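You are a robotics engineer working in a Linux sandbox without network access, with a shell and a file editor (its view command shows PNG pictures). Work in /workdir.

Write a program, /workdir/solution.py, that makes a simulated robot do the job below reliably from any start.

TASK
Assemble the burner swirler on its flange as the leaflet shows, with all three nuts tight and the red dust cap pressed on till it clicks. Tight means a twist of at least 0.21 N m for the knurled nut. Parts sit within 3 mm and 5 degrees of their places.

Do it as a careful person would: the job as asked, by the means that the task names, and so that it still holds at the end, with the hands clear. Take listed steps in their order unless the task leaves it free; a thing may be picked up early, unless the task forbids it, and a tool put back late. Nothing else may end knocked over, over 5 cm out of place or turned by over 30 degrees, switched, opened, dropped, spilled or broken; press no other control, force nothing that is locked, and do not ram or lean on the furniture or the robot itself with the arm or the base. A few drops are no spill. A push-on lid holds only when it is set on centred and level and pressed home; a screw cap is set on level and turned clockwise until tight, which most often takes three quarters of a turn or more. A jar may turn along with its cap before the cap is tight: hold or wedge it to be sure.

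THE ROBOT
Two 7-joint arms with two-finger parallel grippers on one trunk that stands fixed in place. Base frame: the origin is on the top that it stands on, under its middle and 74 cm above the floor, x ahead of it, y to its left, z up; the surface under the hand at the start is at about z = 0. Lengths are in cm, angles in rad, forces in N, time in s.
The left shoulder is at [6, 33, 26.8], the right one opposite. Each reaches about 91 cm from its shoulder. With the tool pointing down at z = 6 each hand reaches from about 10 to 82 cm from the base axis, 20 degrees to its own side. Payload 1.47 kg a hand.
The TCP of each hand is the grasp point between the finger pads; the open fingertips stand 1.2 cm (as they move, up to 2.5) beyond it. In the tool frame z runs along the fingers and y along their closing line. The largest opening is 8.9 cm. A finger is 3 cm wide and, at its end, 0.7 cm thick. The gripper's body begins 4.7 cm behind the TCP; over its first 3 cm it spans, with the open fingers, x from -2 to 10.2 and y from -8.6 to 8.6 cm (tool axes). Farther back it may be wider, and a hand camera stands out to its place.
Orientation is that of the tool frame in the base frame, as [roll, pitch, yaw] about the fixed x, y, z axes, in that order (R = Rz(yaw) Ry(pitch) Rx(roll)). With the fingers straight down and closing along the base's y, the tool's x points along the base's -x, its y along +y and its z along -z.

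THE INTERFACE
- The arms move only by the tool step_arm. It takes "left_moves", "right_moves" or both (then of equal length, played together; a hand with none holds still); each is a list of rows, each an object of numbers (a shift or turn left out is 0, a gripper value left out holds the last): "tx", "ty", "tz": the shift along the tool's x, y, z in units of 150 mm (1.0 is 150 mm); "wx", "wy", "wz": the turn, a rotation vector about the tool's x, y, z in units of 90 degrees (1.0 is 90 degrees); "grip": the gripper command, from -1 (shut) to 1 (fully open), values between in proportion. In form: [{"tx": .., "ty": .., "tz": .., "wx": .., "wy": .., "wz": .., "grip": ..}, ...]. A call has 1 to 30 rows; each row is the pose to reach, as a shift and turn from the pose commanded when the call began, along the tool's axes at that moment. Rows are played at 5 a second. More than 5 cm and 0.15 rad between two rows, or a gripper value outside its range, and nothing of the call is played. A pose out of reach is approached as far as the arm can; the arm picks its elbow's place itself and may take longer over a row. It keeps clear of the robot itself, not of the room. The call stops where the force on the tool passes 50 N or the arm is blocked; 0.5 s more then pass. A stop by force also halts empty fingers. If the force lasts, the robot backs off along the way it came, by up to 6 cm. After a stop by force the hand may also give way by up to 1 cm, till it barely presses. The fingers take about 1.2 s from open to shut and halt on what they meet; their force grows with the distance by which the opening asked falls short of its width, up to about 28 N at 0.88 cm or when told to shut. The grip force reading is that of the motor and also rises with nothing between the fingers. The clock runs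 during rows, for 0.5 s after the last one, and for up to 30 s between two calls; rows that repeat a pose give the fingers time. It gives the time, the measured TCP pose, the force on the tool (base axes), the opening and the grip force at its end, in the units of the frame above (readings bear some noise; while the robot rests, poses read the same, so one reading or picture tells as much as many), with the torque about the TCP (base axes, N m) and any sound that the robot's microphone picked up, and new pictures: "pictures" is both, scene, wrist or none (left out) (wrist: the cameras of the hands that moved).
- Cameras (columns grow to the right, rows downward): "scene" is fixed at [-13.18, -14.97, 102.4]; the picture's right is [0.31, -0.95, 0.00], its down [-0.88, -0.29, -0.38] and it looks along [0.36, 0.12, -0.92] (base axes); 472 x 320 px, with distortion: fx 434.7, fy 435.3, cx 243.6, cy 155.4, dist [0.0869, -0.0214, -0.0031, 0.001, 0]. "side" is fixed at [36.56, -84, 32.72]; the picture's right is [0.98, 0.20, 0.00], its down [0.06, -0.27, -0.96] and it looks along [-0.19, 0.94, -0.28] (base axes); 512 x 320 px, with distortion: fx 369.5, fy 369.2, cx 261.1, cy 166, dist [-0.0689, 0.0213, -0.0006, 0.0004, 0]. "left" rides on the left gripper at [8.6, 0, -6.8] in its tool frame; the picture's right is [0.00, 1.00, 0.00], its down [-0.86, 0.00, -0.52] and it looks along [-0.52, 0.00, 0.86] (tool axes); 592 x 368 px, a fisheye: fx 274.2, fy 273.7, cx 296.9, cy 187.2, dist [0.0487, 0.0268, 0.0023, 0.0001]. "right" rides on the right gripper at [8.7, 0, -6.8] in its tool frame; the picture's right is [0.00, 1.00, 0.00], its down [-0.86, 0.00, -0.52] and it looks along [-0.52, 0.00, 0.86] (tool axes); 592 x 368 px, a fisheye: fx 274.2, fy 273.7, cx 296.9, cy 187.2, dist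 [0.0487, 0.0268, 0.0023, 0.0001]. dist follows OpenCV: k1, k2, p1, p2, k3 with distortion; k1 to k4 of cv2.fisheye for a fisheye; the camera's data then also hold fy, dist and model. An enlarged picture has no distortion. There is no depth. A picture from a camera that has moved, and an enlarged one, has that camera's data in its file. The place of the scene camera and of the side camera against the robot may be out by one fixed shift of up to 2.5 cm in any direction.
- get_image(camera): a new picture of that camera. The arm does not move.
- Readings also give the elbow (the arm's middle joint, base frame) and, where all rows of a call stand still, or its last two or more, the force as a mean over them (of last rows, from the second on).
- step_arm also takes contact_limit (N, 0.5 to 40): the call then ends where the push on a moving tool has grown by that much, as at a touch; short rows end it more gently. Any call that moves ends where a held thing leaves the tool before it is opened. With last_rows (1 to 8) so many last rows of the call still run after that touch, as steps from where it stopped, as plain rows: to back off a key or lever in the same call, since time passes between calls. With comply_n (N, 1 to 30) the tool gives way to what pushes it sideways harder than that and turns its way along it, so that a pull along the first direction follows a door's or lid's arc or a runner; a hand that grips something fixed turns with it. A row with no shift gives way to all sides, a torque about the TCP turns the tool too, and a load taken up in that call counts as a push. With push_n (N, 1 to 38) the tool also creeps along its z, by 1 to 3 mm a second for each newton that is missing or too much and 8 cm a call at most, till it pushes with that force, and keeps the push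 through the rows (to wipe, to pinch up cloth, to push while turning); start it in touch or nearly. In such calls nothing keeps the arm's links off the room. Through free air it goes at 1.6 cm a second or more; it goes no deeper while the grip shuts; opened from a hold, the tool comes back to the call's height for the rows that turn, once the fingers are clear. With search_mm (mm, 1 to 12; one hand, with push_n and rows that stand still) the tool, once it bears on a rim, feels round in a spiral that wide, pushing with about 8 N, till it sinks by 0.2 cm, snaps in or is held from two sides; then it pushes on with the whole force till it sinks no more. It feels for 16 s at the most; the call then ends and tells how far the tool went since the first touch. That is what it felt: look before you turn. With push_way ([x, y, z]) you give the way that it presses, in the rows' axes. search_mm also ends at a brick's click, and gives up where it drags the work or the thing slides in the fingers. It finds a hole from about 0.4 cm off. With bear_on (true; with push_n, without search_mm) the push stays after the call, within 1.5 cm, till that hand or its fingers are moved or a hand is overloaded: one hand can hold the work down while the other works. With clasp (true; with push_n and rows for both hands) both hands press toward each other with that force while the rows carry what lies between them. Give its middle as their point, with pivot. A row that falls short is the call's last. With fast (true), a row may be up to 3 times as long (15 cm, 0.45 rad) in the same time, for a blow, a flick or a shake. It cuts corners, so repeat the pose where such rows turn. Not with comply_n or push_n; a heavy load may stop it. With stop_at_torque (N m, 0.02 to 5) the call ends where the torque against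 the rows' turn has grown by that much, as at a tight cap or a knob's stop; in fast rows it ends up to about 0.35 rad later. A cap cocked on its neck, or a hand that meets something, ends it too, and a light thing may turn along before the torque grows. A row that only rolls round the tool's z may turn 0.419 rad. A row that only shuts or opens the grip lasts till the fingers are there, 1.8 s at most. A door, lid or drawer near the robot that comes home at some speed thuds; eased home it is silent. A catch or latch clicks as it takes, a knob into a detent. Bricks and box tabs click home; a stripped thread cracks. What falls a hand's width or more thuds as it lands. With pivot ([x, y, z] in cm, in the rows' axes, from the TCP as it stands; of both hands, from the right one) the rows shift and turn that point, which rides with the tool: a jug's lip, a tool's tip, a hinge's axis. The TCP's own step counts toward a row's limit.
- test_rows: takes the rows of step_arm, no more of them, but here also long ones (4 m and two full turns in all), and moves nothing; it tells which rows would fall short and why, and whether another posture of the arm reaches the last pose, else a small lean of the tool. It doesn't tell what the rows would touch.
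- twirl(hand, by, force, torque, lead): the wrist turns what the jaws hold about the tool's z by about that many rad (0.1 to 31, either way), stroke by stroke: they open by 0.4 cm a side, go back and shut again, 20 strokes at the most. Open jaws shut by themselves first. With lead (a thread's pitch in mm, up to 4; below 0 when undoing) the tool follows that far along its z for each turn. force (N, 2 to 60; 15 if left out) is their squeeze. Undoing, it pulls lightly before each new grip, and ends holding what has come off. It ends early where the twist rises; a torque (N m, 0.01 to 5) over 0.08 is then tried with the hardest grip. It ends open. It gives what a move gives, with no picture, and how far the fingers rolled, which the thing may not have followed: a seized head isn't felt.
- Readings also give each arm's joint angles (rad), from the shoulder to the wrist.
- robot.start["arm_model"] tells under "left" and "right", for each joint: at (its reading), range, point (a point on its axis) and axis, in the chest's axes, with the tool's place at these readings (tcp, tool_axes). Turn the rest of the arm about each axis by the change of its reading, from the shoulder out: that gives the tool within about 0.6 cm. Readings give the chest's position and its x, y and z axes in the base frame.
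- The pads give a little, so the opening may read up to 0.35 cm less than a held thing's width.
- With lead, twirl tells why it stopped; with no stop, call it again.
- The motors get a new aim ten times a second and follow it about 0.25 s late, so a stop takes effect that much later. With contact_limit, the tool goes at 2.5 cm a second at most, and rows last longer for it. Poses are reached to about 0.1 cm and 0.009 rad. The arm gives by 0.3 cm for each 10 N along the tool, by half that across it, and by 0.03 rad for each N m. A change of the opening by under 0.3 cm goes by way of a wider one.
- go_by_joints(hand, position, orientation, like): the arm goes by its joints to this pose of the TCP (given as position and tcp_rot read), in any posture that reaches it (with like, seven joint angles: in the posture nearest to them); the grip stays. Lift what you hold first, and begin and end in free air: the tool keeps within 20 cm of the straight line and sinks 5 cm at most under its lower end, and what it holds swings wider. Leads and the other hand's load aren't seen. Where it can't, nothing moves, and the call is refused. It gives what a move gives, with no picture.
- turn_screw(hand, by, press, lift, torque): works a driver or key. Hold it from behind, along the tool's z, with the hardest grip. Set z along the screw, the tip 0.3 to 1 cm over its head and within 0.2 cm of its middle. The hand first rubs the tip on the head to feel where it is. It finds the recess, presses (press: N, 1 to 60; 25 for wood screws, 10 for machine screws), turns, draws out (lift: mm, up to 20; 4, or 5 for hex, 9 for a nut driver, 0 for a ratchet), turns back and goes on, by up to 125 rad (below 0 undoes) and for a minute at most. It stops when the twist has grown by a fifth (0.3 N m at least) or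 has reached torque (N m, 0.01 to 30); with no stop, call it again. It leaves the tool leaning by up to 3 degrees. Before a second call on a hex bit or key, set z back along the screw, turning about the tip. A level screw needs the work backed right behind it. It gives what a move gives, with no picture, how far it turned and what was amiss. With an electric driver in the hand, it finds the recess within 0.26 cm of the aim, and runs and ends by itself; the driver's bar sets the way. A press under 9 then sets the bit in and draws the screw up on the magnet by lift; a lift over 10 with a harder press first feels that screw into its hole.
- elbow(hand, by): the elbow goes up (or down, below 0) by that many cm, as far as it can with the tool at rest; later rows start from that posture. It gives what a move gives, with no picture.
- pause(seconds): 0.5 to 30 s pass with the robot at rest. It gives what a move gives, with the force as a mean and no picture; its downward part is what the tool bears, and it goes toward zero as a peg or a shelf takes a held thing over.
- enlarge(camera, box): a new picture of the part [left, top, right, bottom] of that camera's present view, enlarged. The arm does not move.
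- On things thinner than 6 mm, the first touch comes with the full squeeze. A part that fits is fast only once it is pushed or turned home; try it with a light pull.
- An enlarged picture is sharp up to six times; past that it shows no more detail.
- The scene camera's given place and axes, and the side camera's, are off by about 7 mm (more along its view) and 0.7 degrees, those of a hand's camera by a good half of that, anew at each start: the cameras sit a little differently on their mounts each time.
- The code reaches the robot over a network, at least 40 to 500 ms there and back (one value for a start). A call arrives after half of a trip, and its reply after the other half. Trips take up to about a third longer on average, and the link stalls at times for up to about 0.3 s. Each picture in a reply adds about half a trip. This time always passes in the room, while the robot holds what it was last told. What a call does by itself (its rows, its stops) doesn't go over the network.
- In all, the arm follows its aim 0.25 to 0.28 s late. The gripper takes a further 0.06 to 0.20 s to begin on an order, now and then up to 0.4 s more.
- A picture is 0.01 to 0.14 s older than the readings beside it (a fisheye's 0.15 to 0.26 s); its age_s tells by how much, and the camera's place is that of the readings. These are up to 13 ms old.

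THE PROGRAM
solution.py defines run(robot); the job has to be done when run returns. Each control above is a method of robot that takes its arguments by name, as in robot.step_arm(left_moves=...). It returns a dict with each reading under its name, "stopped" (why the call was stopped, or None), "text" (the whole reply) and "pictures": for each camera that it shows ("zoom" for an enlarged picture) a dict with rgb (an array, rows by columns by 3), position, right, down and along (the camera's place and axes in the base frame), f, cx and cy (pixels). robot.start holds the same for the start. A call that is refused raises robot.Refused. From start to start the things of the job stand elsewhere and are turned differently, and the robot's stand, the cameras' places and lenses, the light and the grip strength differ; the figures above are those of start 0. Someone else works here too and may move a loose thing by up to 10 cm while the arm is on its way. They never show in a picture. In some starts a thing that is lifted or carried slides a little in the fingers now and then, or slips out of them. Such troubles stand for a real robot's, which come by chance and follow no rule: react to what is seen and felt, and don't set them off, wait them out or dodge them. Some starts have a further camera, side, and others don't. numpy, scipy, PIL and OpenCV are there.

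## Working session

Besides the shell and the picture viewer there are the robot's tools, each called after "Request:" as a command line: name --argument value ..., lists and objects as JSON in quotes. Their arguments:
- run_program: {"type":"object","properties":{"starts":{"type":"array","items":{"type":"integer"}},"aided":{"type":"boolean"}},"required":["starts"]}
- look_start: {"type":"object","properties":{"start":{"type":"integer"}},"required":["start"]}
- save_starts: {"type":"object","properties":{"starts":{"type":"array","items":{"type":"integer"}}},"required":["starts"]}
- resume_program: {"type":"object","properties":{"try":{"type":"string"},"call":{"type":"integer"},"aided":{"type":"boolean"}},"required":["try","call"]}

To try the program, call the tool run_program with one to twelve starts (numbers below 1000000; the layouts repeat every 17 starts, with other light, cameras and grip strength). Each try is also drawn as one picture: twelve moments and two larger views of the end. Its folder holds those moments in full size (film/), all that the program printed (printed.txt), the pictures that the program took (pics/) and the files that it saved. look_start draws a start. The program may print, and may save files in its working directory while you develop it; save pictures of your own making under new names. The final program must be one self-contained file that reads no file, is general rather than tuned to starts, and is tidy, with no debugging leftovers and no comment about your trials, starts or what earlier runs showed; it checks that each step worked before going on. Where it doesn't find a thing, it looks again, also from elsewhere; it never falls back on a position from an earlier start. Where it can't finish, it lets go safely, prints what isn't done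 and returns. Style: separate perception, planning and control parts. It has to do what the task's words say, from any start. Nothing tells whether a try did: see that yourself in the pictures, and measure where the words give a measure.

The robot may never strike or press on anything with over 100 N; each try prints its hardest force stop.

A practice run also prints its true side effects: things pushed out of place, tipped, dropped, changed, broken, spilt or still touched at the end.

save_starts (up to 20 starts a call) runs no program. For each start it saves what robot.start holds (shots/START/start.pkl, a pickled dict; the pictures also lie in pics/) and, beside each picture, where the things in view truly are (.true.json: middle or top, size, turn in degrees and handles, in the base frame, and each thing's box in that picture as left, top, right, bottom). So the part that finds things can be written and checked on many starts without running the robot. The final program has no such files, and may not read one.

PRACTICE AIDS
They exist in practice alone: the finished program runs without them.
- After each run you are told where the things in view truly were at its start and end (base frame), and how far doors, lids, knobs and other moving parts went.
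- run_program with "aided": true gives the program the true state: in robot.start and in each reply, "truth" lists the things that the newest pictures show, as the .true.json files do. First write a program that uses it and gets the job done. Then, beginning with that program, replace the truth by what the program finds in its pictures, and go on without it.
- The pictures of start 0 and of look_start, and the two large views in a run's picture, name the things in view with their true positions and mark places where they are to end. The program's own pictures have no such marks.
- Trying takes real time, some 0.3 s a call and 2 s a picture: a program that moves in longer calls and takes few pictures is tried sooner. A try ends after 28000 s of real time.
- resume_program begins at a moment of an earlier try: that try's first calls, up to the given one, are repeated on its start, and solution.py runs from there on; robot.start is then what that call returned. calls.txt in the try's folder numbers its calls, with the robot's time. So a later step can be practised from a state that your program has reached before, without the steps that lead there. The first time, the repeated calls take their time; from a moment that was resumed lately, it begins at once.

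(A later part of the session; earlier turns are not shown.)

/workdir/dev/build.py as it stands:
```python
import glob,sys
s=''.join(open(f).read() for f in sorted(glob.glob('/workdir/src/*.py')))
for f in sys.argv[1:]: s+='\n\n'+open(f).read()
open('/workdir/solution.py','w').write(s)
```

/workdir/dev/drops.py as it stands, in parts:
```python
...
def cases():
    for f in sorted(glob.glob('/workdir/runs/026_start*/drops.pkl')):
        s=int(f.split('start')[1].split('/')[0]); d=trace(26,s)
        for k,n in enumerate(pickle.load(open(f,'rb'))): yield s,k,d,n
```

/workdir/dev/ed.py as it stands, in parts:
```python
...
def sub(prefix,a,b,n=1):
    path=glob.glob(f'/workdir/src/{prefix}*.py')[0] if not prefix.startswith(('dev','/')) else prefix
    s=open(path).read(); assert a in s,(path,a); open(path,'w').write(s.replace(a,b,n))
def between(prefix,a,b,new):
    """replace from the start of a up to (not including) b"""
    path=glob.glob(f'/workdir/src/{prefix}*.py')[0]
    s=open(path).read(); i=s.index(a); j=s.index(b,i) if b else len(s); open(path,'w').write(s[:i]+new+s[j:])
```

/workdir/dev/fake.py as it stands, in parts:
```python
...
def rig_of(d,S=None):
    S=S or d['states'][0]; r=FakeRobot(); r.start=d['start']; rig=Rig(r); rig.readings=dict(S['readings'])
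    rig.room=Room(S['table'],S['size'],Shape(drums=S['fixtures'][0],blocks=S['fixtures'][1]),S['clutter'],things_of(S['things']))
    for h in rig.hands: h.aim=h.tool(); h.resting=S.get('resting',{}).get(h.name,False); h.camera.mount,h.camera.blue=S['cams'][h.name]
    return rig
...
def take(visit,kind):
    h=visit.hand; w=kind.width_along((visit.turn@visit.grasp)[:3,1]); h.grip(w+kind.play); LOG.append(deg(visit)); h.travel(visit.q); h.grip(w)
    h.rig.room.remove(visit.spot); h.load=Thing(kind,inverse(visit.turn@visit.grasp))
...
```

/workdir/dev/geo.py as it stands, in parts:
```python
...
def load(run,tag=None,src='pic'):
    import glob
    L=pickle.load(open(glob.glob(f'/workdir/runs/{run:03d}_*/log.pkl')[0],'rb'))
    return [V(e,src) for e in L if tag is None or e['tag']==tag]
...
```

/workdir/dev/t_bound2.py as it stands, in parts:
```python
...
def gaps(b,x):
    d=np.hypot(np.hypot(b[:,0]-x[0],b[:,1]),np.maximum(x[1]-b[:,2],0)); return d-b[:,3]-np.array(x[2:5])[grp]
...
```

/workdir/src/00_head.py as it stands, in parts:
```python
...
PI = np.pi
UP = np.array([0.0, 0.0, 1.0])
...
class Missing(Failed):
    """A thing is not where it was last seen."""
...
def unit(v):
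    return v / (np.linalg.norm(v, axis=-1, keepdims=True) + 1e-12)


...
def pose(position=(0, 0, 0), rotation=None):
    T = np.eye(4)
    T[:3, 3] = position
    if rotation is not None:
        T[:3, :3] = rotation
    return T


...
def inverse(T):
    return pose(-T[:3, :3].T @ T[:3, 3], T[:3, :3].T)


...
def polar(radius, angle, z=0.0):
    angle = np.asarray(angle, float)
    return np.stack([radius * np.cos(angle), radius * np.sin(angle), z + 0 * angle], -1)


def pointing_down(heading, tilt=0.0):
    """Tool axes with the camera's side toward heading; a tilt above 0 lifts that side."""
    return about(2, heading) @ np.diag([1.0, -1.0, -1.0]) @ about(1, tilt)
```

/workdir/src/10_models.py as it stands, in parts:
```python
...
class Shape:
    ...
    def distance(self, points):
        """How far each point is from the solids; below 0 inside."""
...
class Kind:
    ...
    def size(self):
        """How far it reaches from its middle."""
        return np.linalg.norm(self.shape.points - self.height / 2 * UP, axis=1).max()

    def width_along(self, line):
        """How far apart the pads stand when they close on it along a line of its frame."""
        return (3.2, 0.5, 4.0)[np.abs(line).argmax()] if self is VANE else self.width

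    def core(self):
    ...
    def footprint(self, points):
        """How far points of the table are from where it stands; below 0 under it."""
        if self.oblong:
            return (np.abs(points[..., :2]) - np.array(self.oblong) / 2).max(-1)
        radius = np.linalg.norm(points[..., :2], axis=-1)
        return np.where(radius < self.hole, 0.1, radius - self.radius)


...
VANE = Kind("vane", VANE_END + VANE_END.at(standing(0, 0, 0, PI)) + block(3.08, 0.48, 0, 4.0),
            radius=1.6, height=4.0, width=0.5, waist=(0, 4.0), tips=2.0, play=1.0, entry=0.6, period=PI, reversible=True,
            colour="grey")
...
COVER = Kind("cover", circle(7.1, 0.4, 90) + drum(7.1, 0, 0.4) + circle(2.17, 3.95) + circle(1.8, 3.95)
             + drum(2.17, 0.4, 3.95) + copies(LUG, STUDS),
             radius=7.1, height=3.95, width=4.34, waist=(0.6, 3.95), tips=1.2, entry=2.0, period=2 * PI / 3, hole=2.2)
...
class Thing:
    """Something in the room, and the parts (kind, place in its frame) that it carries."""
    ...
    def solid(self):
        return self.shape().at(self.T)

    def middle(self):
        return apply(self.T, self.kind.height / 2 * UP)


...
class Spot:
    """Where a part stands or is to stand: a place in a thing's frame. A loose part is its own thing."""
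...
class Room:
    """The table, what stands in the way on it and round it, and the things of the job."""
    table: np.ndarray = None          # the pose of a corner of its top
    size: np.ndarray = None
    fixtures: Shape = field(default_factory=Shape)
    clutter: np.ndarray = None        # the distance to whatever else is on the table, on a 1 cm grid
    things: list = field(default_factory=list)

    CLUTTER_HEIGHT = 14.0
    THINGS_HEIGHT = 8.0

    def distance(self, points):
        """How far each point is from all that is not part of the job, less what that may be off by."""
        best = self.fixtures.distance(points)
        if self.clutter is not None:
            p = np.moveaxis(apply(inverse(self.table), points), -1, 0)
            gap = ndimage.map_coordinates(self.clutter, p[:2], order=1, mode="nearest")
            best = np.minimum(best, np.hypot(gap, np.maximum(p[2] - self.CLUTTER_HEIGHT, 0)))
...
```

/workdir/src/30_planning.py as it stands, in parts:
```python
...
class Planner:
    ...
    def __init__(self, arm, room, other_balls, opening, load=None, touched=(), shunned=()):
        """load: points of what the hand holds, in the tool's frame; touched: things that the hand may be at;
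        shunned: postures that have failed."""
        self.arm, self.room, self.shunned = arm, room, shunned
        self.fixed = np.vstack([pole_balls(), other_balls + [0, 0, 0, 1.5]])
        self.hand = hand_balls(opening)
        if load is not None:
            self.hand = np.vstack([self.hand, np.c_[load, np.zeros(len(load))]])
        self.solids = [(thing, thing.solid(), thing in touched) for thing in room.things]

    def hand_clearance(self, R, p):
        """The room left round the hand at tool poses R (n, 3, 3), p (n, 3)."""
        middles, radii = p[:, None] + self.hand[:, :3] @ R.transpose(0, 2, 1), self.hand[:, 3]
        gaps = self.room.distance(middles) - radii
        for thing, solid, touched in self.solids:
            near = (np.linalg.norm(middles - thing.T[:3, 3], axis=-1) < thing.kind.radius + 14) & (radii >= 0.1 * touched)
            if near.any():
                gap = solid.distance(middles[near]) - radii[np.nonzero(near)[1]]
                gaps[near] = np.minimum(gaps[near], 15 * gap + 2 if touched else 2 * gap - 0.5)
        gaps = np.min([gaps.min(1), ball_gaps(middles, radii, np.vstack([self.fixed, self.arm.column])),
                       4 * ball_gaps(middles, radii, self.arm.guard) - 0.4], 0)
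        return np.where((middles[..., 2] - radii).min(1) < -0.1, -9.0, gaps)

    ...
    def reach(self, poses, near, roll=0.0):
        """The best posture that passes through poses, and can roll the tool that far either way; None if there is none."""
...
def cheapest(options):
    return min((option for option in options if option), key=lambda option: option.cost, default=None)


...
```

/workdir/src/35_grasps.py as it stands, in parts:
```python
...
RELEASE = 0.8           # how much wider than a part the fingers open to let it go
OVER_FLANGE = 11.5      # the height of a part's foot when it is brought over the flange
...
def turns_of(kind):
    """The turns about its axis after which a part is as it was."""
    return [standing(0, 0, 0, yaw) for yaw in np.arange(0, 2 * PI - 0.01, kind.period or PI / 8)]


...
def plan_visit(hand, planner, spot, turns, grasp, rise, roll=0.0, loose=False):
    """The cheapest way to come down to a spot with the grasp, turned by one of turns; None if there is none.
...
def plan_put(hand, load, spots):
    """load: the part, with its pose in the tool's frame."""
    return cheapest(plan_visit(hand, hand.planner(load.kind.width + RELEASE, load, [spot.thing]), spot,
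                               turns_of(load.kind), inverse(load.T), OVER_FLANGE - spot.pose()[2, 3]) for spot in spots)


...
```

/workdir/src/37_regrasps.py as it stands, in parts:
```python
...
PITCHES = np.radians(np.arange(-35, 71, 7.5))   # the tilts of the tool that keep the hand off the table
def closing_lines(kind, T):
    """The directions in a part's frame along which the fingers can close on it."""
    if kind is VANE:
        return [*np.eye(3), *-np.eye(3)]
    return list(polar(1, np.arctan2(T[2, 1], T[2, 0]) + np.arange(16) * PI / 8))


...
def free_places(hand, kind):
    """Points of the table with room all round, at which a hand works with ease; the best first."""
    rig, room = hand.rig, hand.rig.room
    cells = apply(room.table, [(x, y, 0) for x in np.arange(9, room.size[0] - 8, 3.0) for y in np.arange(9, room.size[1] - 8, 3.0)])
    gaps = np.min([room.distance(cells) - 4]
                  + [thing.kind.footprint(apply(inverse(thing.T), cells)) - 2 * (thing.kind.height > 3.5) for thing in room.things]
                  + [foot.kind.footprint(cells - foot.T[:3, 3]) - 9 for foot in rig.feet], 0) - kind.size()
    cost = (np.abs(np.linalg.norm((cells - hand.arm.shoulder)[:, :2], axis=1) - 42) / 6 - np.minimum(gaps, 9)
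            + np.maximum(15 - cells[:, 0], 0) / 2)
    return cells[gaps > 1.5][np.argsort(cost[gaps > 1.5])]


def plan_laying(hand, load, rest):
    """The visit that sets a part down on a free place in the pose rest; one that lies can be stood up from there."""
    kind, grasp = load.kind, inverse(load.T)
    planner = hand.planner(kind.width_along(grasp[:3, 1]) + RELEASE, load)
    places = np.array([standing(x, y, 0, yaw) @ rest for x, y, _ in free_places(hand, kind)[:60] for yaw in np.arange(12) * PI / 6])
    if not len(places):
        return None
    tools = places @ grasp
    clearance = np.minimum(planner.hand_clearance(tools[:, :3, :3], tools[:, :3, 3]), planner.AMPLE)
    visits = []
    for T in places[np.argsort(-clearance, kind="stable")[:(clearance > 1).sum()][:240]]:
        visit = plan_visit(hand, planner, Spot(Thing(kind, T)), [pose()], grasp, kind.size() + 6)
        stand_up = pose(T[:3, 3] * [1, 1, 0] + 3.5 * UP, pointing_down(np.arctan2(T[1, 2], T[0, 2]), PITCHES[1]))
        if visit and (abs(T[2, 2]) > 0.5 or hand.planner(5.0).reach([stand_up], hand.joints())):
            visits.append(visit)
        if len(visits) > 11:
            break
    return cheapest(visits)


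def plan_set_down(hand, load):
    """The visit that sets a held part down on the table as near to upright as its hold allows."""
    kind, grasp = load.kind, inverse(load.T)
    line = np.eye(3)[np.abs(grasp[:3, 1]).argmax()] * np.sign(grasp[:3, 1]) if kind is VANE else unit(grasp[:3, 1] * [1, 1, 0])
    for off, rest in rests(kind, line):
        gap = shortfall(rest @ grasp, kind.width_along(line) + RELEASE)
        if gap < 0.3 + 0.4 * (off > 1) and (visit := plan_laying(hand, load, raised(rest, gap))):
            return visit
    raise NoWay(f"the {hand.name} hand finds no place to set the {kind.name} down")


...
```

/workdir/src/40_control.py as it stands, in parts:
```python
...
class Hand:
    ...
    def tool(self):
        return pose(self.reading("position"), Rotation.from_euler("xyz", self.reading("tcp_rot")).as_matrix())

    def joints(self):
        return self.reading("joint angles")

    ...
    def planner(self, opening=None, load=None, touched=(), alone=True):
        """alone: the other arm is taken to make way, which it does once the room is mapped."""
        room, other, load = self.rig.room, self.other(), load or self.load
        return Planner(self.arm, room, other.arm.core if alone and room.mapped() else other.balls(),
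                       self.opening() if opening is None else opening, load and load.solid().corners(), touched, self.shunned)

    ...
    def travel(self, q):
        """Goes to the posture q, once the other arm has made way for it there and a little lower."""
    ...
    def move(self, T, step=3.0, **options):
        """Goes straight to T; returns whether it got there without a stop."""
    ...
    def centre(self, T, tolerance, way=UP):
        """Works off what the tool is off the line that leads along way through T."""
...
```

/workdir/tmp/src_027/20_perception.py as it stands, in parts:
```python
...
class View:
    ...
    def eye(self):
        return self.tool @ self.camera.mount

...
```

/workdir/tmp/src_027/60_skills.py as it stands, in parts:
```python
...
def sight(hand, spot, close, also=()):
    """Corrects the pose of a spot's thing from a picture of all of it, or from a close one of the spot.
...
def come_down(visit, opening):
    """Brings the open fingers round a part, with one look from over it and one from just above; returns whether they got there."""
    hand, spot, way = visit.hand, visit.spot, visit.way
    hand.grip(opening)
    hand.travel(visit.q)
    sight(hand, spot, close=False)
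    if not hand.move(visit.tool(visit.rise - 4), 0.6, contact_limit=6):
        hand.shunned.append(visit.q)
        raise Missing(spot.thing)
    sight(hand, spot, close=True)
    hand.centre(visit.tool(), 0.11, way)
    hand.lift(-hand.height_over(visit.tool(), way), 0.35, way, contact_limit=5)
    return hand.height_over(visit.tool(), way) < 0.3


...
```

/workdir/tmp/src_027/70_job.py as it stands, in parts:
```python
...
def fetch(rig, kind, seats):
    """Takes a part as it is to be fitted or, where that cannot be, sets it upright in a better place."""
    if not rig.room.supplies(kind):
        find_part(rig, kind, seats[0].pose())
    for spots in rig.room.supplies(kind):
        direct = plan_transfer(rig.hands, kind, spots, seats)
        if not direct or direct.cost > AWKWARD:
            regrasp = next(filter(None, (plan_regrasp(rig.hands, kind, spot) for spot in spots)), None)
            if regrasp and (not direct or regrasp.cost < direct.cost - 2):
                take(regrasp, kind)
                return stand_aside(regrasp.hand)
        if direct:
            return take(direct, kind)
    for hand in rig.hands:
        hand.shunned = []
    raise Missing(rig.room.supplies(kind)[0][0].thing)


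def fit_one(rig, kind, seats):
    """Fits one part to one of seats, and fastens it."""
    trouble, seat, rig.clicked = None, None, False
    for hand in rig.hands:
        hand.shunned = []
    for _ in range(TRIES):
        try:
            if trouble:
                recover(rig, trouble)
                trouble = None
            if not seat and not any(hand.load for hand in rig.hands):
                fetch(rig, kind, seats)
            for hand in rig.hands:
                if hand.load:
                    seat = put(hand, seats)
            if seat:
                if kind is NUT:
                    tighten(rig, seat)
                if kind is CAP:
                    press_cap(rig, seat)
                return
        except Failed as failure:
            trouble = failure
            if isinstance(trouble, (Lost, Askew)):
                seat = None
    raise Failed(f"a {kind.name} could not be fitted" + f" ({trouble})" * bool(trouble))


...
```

```bash
cd /workdir; cat dev/ed.py; cat dev/f_trace.py; cat dev/t_cases.py; cat dev/fake.py
```

```text
import glob
def sub(prefix,a,b,n=1):
    path=glob.glob(f'/workdir/src/{prefix}*.py')[0] if not prefix.startswith(('dev','/')) else prefix
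    s=open(path).read(); assert a in s,(path,a); open(path,'w').write(s.replace(a,b,n))
def between(prefix,a,b,new):
    """replace from the start of a up to (not including) b"""
    path=glob.glob(f'/workdir/src/{prefix}*.py')[0]
    s=open(path).read(); i=s.index(a); j=s.index(b,i) if b else len(s); open(path,'w').write(s[:i]+new+s[j:])
_real_run=run
def run(robot):
    import pickle,time,traceback,sys
    G=globals(); log=[]; rigs=[]; truth={}; t0=time.time()
    np.set_printoptions(precision=2,suppress=True,linewidth=200)
    out=open('trace.txt','w')
    def say(*a): print('%6.1f'%rigs[0].readings['clock'] if rigs else '',*a,file=out,flush=True)
    def caller(k=2):
        f=sys._getframe(k); n=[]
        while f and len(n)<4:
            if f.f_code.co_name not in('wrapped','<listcomp>','<genexpr>','<lambda>'): n.append(f.f_code.co_name)
            f=f.f_back
        return n
    def wrap_(owner,name,after,before=None):
        real=G[name] if owner is None else getattr(owner,name)
        def wrapped(*a,**k):
            if before: before(*a,**k)
            r=real(*a,**k); after(r,*a,**k); return r
        if owner is None: G[name]=wrapped
        else: setattr(owner,name,wrapped)
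    nothing=lambda *a,**k:None
    wrap_(Rig,'__init__',lambda r,s,*a:rigs.append(s))
    last={}
    def on_call(r,s,control,**a):
        last['n']=last.get('n',0)+1
        if r.get('truth'): last['truth']=r['truth']
        if r.get('heard'): say('HEARD',r['heard'],control,'call',last['n'])
        if r.get('stopped') and 'contact_limit' not in a and 'stop_at_torque' not in a: say('STOPPED',control,r['stopped'][:150])
        if r.get('pictures'): last['pic']=list(r['pictures'].values())[0]
    wrap_(Rig,'call',on_call)
    def on_look(v,hand,points=None):
        v.index=len(log); pic={k:x for k,x in last['pic'].items() if k!='rgb'}
        pic['jpg']=cv2.imencode('.jpg',last['pic']['rgb'][:,:,::-1],[1,97,cv2.IMWRITE_JPEG_SAMPLING_FACTOR,cv2.IMWRITE_JPEG_SAMPLING_FACTOR_444])[1]
        log.append(dict(pic=pic,hand=hand.name,tool=v.tool,opening=v.opening,mount=hand.camera.mount,blue=hand.camera.blue,robot=v.robot,by=caller(),call=last['n'],
            things=[(t.kind.name,t.T,[(k.name,p) for k,p in t.carries]) for t in hand.rig.room.things],load=hand.load and (hand.load.kind.name,hand.load.T),truth=last.get('truth'),fits=[],
            table=(hand.rig.room.table,hand.rig.room.size),clock=hand.rig.readings['clock']))
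    wrap_(Hand,'look',on_look)
    def on_locate(r,view,shape,T,*a,**k):
        by=caller()
        if 'calibrate_hand' in by: return
        d=(r[0]-T)[:3,3]; dy=wrap(yaw_of(r[0])-yaw_of(T))
        log[view.index]['fits'].append((by[0],T,r[0],r[1]))
        say('  see #%d %s/%s q=%.2f d=%s yaw %.3f lean %.3f'%(view.index,by[0],by[1],r[1],d,dy,lean_of(r[0])))
    wrap_(None,'locate',on_locate); wrap_(None,'locate_freely',on_locate)
    wrap_(None,'calibrate',lambda r,c,*a:say('calibrated q=%.2f'%r[1],r[0][:2,3]))
    def state(rig):
        return dict(table=rig.room.table,size=rig.room.size,clutter=rig.room.clutter,fixtures=(rig.room.fixtures.drums,rig.room.fixtures.blocks),call=last['n'],resting={h.name:h.resting for h in rig.hands},
          things=[(t.kind.name,t.T,[(k.name,p) for k,p in t.carries]) for t in rig.room.things],cams={h.name:(h.camera.mount,h.camera.blue) for h in rig.hands},readings={k:v for k,v in rig.readings.items() if k not in('pictures','truth')})
    states=[]
    def on_survey(r,rig): say('survey',[(t.kind.name.split()[-1],t.T[:2,3].round(1).tolist()) for t in rig.room.things])
    wrap_(None,'survey',on_survey)
    def told(word,v,kind=None):
        if not v: return say('==',word,'NONE')
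        say('== %s: %s at %s lean %.0f pitch %.0f heading %.0f %scost %.1f call %d'%(word,v.hand.name,v.spot.pose()[:3,3],np.degrees(lean_of(v.spot.pose())),np.degrees(pitch_of(v.tool())),np.degrees(yaw_of(v.tool())),'w %.1f '%kind.width_along((v.turn@v.grasp)[:3,1]) if kind else '',v.cost,last['n']))
    wrap_(None,'plan_transfer',lambda r,hands,kind,*a:told(kind.name,r),lambda hands,*a:states.append(state(hands[0].rig)))
    wrap_(None,'plan_regrasp',lambda r,hands,kind,*a:told('regrasp '+kind.name,r,kind))
    wrap_(None,'plan_set_down',lambda r,*a:told('set down',r))
    wrap_(None,'plan_strokes',lambda r,*a:told('tighten roll %.1f'%r[1],r[0]))
    def on_anyhow(r,views,kind,middle,*a):
        c=apply(r[0],kind.height/2*UP); ts=[t for t in last.get('truth') or [] if kind.name.split()[-1] in t['name'] and 'holder' not in t['name']]
        t=min(ts,key=lambda t:np.linalg.norm(c-t['centre']),default=None)
        log[views[0].index]['fits'].append(('anyhow',kind.name,r[0],r[1]))
        say('  EXAMINED',kind.name,'#%s'%[v.index for v in views],'near',middle,'q=%.2f'%r[1],'at',c,'lean %.0f'%np.degrees(lean_of(r[0])),*(('truth',np.array(t['centre']),t.get('tilt')) if t else ()))
    wrap_(None,'locate_anyhow',on_anyhow)
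    wrap_(None,'search',lambda r,rig,t:say('  FOUND',t.kind.name,t.middle()),lambda rig,t:say('  SEARCH',t.kind.name,t.middle(),'call',last['n']))
    def on_centre(r,h,T,*a):
        if caller()[0]!='stroke': say('  centred',(h.tool()-T)[:3,3],'calls',last['n']-last['c'])
    wrap_(Hand,'centre',on_centre,lambda *a:last.update(c=last['n']))
    def on_lift(r,h,height,*a,**k):
        if 'contact_limit' in k and (height<0 or not r): say('  %s by %.2f limit %s ->'%(caller()[0],height,k['contact_limit']),'ok' if r else 'stop',h.tool()[:3,3],'F',h.reading('force'))
    wrap_(Hand,'lift',on_lift)
    wrap_(Hand,'feel_in',lambda r,h,*a:say('  felt',a,h.tool()[:3,3],h.reading('force'),h.rig.readings['stopped'],[(k,v) for k,v in h.rig.readings.items() if not k.startswith(('left','right','chest','clock','text','stopped','pictures','truth'))]))
    wrap_(None,'push_home',lambda r,h,v:say('  home' if r else '  NOT HOME','over %.2f'%h.height_over(v.tool()),'off',(h.tool()-v.tool())[:2,3],'F',h.reading('force'),'w',h.opening()))
    wrap_(Hand,'grip',lambda r,h,w:say('  shut',h.opening(),h.reading('finger_force')) if w==0 and caller()[0]!='stroke' else None)
    def on_turn(r,h,angle,step=0,sink=0,**k):
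        if step: say('  stroke %.2f/%.2f lim %.2f turned %.2f'%(angle,step,k.get('stop_at_torque',0),(last['yaw']-yaw_of(h.tool())+.3)%(2*PI)-.3),'STOP' if r else '',h.tool()[:3,3],'F',h.reading('force'),'M %.2f w %.2f'%(h.reading('moment')[2],h.opening()))
    wrap_(Hand,'roll',on_turn,lambda h,*a,**k:last.update(yaw=yaw_of(h.tool())))
    def on_fail(r,s,*a):
        say('FAILED-RAISED',str(s)[:260],caller(3))
        if rigs[0].room.mapped():
            f=sys._getframe(2); states.append(dict(state(rigs[0]),failed=str(s),trail={h.name:h.trail for h in rigs[0].hands},
                                local={k:v for k,v in f.f_locals.items() if isinstance(v,(np.ndarray,float,int,str))}))
    Failed.__init__=(lambda real:lambda s,*a:(real(s,*a),on_fail(None,s))[0])(Exception.__init__)
    if 'RESUME' in G:
        import base64,zlib
        st0,S=pickle.loads(zlib.decompress(base64.b85decode(RESUME)))
        class Proxy:
            start={**st0,**{k:v for k,v in robot.start.items() if k not in('pictures','arm_model')}}
            def __getattr__(s,k): return getattr(real_robot,k)
        for p in st0['pictures'].values(): p['rgb']=np.zeros(p['rgb'],np.uint8)
        real_robot,robot=robot,Proxy()
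        K={k.name:k for k in (FLANGE,RACK,VANE,CONE,NOZZLE,COVER,NUT,RING,CAP)}
        def restore(rig):
            last['n']=S['call']
            rig.readings=S['readings']
            rig.room=Room(S['table'],S['size'],Shape(drums=S['fixtures'][0],blocks=S['fixtures'][1]),S['clutter'],[Thing(K[n],T,[(K[k],p) for k,p in c]) for n,T,c in S['things']])
            for h in rig.hands: h.camera.mount,h.camera.blue=S['cams'][h.name]; h.aim=h.tool(); h.resting=S.get('resting',{}).get(h.name,False)
        G['survey']=restore
    try: _real_run(robot)
    except Exception as e: traceback.print_exc(file=out); print('CRASH',repr(e)[:100],[f.name for f in traceback.extract_tb(e.__traceback__) if f.name!='wrapped'][-4:])
    finally:
        pickle.dump(dict(start={k:v for k,v in (FULLSTART if 'FULLSTART' in G else robot.start).items()},log=log,states=states),open('trace.pkl','wb'))
        print('calls',last['n'],'real %.0f'%(time.time()-t0))
        say('END calls %d pictures %d cpu %.0f real %.0f'%(last['n'],len(log),time.process_time(),time.time()-t0))
exec(open('/workdir/dev/fake.py').read())
TRIES=6
def all_cases():
    for c in pickle.load(open('/workdir/tmp/cases.pkl','rb')):
        rig=rig_of(c['d'],c['S']); yield c['tag'],rig,rig.room.things[c['j']]
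def run_case(tag,rig,th):
    kind=th.kind; room=rig.room; LOG.clear(); t0=time.time(); F=room.of_kind(FLANGE)[0]
    head='%s %s %s L%.0f:'%(tag,kind.name.split()[-1],th.middle().round(1),np.degrees(lean_of(th.T)))
    room.supplies=lambda k:[[Spot(t) for t in room.of_kind(k) if t is th or t is STAT.get('laid')]]
    for h in rig.hands: h.grip(8.9)
    try: fit_one(rig,kind,room.free_seats(kind)); ok='ok'
    except Failed as e: ok='FAIL'
    print(ok,head,' '.join(LOG).replace(' >','>')[:170],'%.0fs'%(time.time()-t0),flush=True)
if __name__=='__main__':
    a=sys.argv[1:]
    for i,(tag,rig,th) in enumerate(all_cases()):
        if a[0] in('even','odd'):
            if i%2!=(a[0]=='odd'): continue
        elif not any(x in(tag,th.kind.name.split()[-1]) for x in a): continue
        run_case(tag,rig,th)
exec(open('/workdir/dev/lib.py').read())
class FakeRobot: pass
def rig_of(d,S=None):
    S=S or d['states'][0]; r=FakeRobot(); r.start=d['start']; rig=Rig(r); rig.readings=dict(S['readings'])
    rig.room=Room(S['table'],S['size'],Shape(drums=S['fixtures'][0],blocks=S['fixtures'][1]),S['clutter'],things_of(S['things']))
    for h in rig.hands: h.aim=h.tool(); h.resting=S.get('resting',{}).get(h.name,False); h.camera.mount,h.camera.blue=S['cams'][h.name]
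    return rig
LOG=[]; STAT={'legs':0}
def _swing(s,q):
    T=s.arm.tool(q); r=s.rig.readings; STAT['legs']+=1
    r[s.name+'_joint angles']=q; r[s.name+'_position']=T[:3,3]; r[s.name+'_tcp_rot']=Rotation.from_matrix(T[:3,:3]).as_euler('xyz'); s.aim=T
Hand.swing=_swing
Hand.grip=lambda s,w:s.rig.readings.update({s.name+'_opening':w})
Hand.look=lambda s,p=None:None
def deg(v): return '%s%.0f'%(v.hand.name[0],np.degrees(pitch_of(v.tool())))+('/' if v.way[2]<.99 else '')+('c%.0f'%v.cost if v.cost>2.5 else '')
def take(visit,kind):
    h=visit.hand; w=kind.width_along((visit.turn@visit.grasp)[:3,1]); h.grip(w+kind.play); LOG.append(deg(visit)); h.travel(visit.q); h.grip(w)
    h.rig.room.remove(visit.spot); h.load=Thing(kind,inverse(visit.turn@visit.grasp))
def put(hand,seats):
    kind=hand.load.kind; v=plan_put(hand,hand.load,seats)
    if not v: raise BadHold('noput')
    hand.travel(v.q); hand.load=None; hand.grip(hand.opening()+RELEASE); v.spot.thing.carries.append((kind,v.spot.place)); LOG.append('>c%.0f'%v.cost if v.cost>2.5 else '>'); return v.spot
def set_down(hand):
    kind=hand.load.kind; v=plan_set_down(hand,hand.load); LOG.append('_'+deg(v)+'(%.0f,%.0f)'%tuple(v.spot.pose()[:2,3])); hand.travel(v.q); hand.load=None
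    T=v.spot.thing.T
    if lean_of(T)<.4: T=standing(*T[:2,3],0,yaw_of(T))
    if kind.reversible and T[2,2]<-.5: T=T@pose(kind.height*UP,about(0,PI))
    LOG.append('L%.0f'%np.degrees(lean_of(T))); STAT['laid']=Thing(kind,raised(T,-apply(T,kind.shape.points)[:,2].min())); return STAT['laid']
def examine(rig,kind,middle):
    n=len(views_round(rig,middle,9+1.8*kind.size()))
    if n<4: LOG.append('views%d'%n)
    return STAT['laid']
def tighten(rig,spot):
    v,roll=plan_strokes(rig.hands,spot); v.hand.grip(3.5); v.hand.travel(v.q); LOG.append('t%s%.1f'%(v.hand.name[0],roll))
def press_cap(rig,spot):
    v=plan_press(rig.hands,spot); v.hand.grip(0); v.hand.travel(v.q); LOG.append('p')
def back_off(hand): pass
def find_again(rig,thing): LOG.append('refind')
_rec=recover
def recover(rig,trouble):
    import io,contextlib
    LOG.append('!'+str(trouble)[:22]+'!')
    with contextlib.redirect_stdout(io.StringIO()): _rec(rig,trouble)
def layout_trace(n):
    for f in sorted(glob.glob('/workdir/runs/*/trace.pkl'),reverse=True):
        if int(f.split('start')[1].split('/')[0])%17==n:
            d=pickle.load(open(f,'rb')); d.pop('log')
            if d['states'] and len(d['states'][0]['things'])>=10 and 'failed' not in d['states'][0]: return d
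def plan_view(rig,marks=(),scale=4.5,size=(620,700)):
    room=rig.room; ys,xs=np.mgrid[:size[0],:size[1]]; P=np.stack([85-ys/scale,85-xs/scale,0*xs+1.],-1); im=np.full(size+(3,),255,np.uint8)
    p=apply(inverse(room.table),P); im[(p[...,:2]>0).all(-1)&(p[...,:2]<room.size).all(-1)]=(200,220,245)
    im[room.distance(P+20*UP)<-.7]=(190,190,190); im[room.distance(P)<-.7]=(120,120,120)
    px=lambda q:(int((85-q[1])*scale),int((85-q[0])*scale))
    for t in room.things+rig.feet:
        for q in apply(t.T,t.shape().points)[::2] if len(t.shape().points) else apply(t.T,circle(t.kind.radius,0).points): cv2.circle(im,px(q),0,(200,0,0) if t.kind is CAP else (0,0,0),-1)
    for balls,col in marks:
        for b in balls: cv2.circle(im,px(b),int(b[3]*scale),col,1)
    return im
```

```bash
cd /workdir; cp -r src tmp/src_030a; cat > tmp/e1.py <<'EOF'
import sys; sys.path.insert(0,'/workdir/dev')
from ed import *
sub('10','''        return (3.2, 0.5, 4.0)[np.abs(line).argmax()] if self is VANE else self.width
''','''        if self is VANE:
            return (3.2, 0.5, 4.0)[np.abs(line).argmax()]
        return self.height if abs(line[2]) > 0.7 else self.width
''')
sub('10','''    things: list = field(default_factory=list)

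    CLUTTER''','''    things: list = field(default_factory=list)
    awkward: list = field(default_factory=list)   # places from which the part at hand could not be taken properly

    CLUTTER''')
sub('37','''    return list(polar(1, np.arctan2(T[2, 1], T[2, 0]) + np.arange(16) * PI / 8))
''','''    return [*polar(1, np.arctan2(T[2, 1], T[2, 0]) + np.arange(16) * PI / 8)] + [UP, -UP] * (kind is not COVER)
''')
sub('37','''                  + [foot.kind.footprint(cells - foot.T[:3, 3]) - 9 for foot in rig.feet], 0) - kind.size()
''','''                  + [foot.kind.footprint(cells - foot.T[:3, 3]) - 9 for foot in rig.feet], 0) - kind.size()
    for place in room.awkward:
        gaps[np.linalg.norm((cells - place)[:, :2], axis=1) < 7] = 0
''')
between('37','    visits = []\n    for T in places','def plan_set_down','''    visits = []
    for T in places[np.argsort(-clearance, kind="stable")[:(clearance > 1).sum()][:240]]:
        visit = plan_visit(hand, planner, Spot(Thing(kind, T)), [pose()], grasp, kind.size() + 6)
        if visit and abs(T[2, 2]) < 0.5:
            stand_up = pose(T[:3, 3] * [1, 1, 0] + 3.5 * UP, pointing_down(np.arctan2(T[1, 2], T[0, 2]), PITCHES[1]))
            after = hand.planner(5.0).reach([stand_up], hand.joints())
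            visit.cost += after.cost if after and after.clearance > 2 else np.inf
        if visit and np.isfinite(visit.cost):
            visits.append(visit)
        if len(visits) > 11:
            break
    return cheapest(visits)


''')
sub('37','''    line = np.eye(3)[np.abs(grasp[:3, 1]).argmax()] * np.sign(grasp[:3, 1]) if kind is VANE else unit(grasp[:3, 1] * [1, 1, 0])
''','''    line = grasp[:3, 1]
    line = np.eye(3)[np.abs(line).argmax()] * np.sign(line) if kind is VANE or abs(line[2]) > 0.7 else unit(line * [1, 1, 0])
''')
sub('35','''    return cheapest(plan_visit(hand, hand.planner(load.kind.width + RELEASE, load, [spot.thing]), spot,
                               turns_of(load.kind), inverse(load.T), OVER_FLANGE - spot.pose()[2, 3]) for spot in spots)
''','''    opening = load.kind.width_along(load.T[1, :3]) + RELEASE
    return cheapest(plan_visit(hand, hand.planner(opening, load, [spot.thing]), spot, turns_of(load.kind),
                               inverse(load.T), OVER_FLANGE - spot.pose()[2, 3]) for spot in spots)
''')
sub('30','''        self.solids = [(thing, thing.solid(), thing in touched) for thing in room.things]
''','''        self.solids = [(thing, thing.solid(), thing in touched) for thing in room.things]
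        self.leeway = 0.6 * ((self.hand[:, 3] < 1) & bool(touched))   # fingers that feel their way may pass closer
''')
sub('30','''        gaps = self.room.distance(middles) - radii
        for thing, solid''','''        gaps = self.room.distance(middles) - radii + self.leeway
        for thing, solid''')
sub('70','''                take(regrasp, kind)
''','''                rig.room.awkward.append(regrasp.spot.pose()[:3, 3])
                take(regrasp, kind)
''')
sub('70','''    trouble, seat, rig.clicked = None, None, False
''','''    trouble, seat, rig.clicked, rig.room.awkward = None, None, False, []
''')
between('60','    hand.travel(visit.q)\n    sight(hand, spot, close=False)\n    if not hand.move(visit.tool(visit.rise - 4)','    hand.centre(visit.tool(), 0.11, way)','''    hand.travel(visit.q)
    try:
        sight(hand, spot, close=False)
        if not hand.move(visit.tool(visit.rise - 4), 0.6, contact_limit=6):
            raise Missing(spot.thing)
        sight(hand, spot, close=True)
    except Missing:
        hand.shunned.append(visit.q)
        raise
''')
EOF
python3 tmp/e1.py; export OMP_NUM_THREADS=1; cat dev/lib.py | head -20; (timeout 560 python3 dev/t_cases.py even > tmp/ce.txt 2>&1 &) ; timeout 560 python3 dev/t_cases.py odd > tmp/co.txt 2>&1; sleep 5; cat tmp/ce.txt tmp/co.txt | cut -c1-4 | sort | uniq -c; grep -hv '^ok' tmp/ce.txt tmp/co.txt | cut -c1-220
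```

```text
import glob,pickle,sys,time
for _f in sorted(glob.glob('/workdir/src/*.py')): exec(compile(open(_f).read(),_f,'exec'))
np.set_printoptions(precision=2,suppress=True,linewidth=170)
def rundir(n): return glob.glob(f'/workdir/runs/{n:03d}_*')[0]
def sheet(ims,cols,w=None,path='/workdir/tmp/a.png'):
    if w: ims=[cv2.resize(i,(w,int(i.shape[0]*w/i.shape[1])),interpolation=cv2.INTER_AREA) for i in ims]
    H=max(i.shape[0] for i in ims); W=max(i.shape[1] for i in ims); rows=-(-len(ims)//cols)
    o=np.zeros((rows*H,cols*W,3),np.uint8)
    for k,i in enumerate(ims): o[k//cols*H:k//cols*H+i.shape[0],k%cols*W:k%cols*W+i.shape[1]]=i if i.ndim==3 else i[...,None]
    cv2.imwrite(path,o[:,:,::-1])
def survey(n,run='01[678]'):
    return pickle.load(open(sorted(glob.glob(f'/workdir/runs/{run}_start{n}/survey.pkl'))[0],'rb'))
SURVEYS=list(range(17))+[17,19,23,33]
def readtool(r,h): return pose(r[h+'_position'],Rotation.from_euler('xyz',r[h+'_tcp_rot']).as_matrix())
def load_views(n,run='01[678]'):
    d=survey(n,run); st=d['start']
    cams={h:Camera(st['pictures'][h],readtool(st,h)) for h in HANDS}
    arms={h:Arm(st['arm_model'][h],st['chest position']) for h in HANDS}
    views=[]
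    for e in d['log']:
      1 FAIL
     92 ok 2
FAIL 27.6.19 cone [37.7 61.9  1.6] L0: l3 _l3(35,55) L0 l18/ _l18(43,68) L0 l10 _l10(29,49) L0 l10 _l10(43,55) L0 l10 _l10(52,64) L0 l10 _l10(31,-21) L0 113s
```

```bash
cd /workdir; export OMP_NUM_THREADS=1; cat > tmp/x.py <<'EOF'
exec(open('/workdir/dev/fake.py').read())
for c in pickle.load(open('/workdir/tmp/cases.pkl','rb')):
    if c['tag']=='27.6.19':
        rig=rig_of(c['d'],c['S'])
        for t in rig.room.things: print(t.kind.name,t.middle().round(1),len(t.carries))
EOF
python3 tmp/x.py; cat tmp/ce.txt tmp/co.txt | grep -E '27.11.28|27.2.27|27.5.15|27.0.18|27.0.19' | cut -c1-200;  cat tmp/ce.txt tmp/co.txt | awk '{print $NF}' | tr -d s | sort -n | tail -12 | tr '\n' ' '; python3 dev/build.py dev/f_trace.py
```

```text
flange [36.7 17.   3.5] 3
cover [23.8 -2.5  2. ] 0
vane holder [47.7 38.1  2.6] 5
dust cap [  1.9 -10.9   0.8] 0
copper ring [57.4 31.1  0.4] 0
nozzle [54.  53.6  1.6] 0
nut [ 16.9 -26.3   0.8] 0
nut [11.4 14.4  0.8] 0
nut [-7.5 -4.1  0.8] 0
vane [38.6 17.   1.8] 0
hub cone [37.7 61.9  1.6] 0
ok 27.0.19 nozzle [25.1 51.8  1. ] L90: l10 _l10(45,36) L90 l-28c3 _l63(34,37) L0 l0> 29s
ok 27.0.181 cap [ 23.5 -34.    0.8] L0: l0> p 1s
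ok 27.11.28 nozzle [36.1 -6.3  1. ] L90: l-5c6 _l19(39,56) L90 l-35 _l55(41,65) L0 l0> 10s
ok 27.5.15 nozzle [49.5 46.6  1. ] L90: l-35c7 _l55(17,62) L0 l0> 5s
ok 27.0.18 nozzle [ 8.4 56.8  1. ] L90: l10 _l10(45,33) L90 l-28c3 _l63(34,37) L0 l0> 12s
ok 27.2.27 nozzle [19.2 77.5  1. ] L90: l-20c3 _l-29(18,69) L90 l-27 _l63(13,61) L0 l0> 10s
23 23 29 30 33 38 41 44 66 73 113 128 
```

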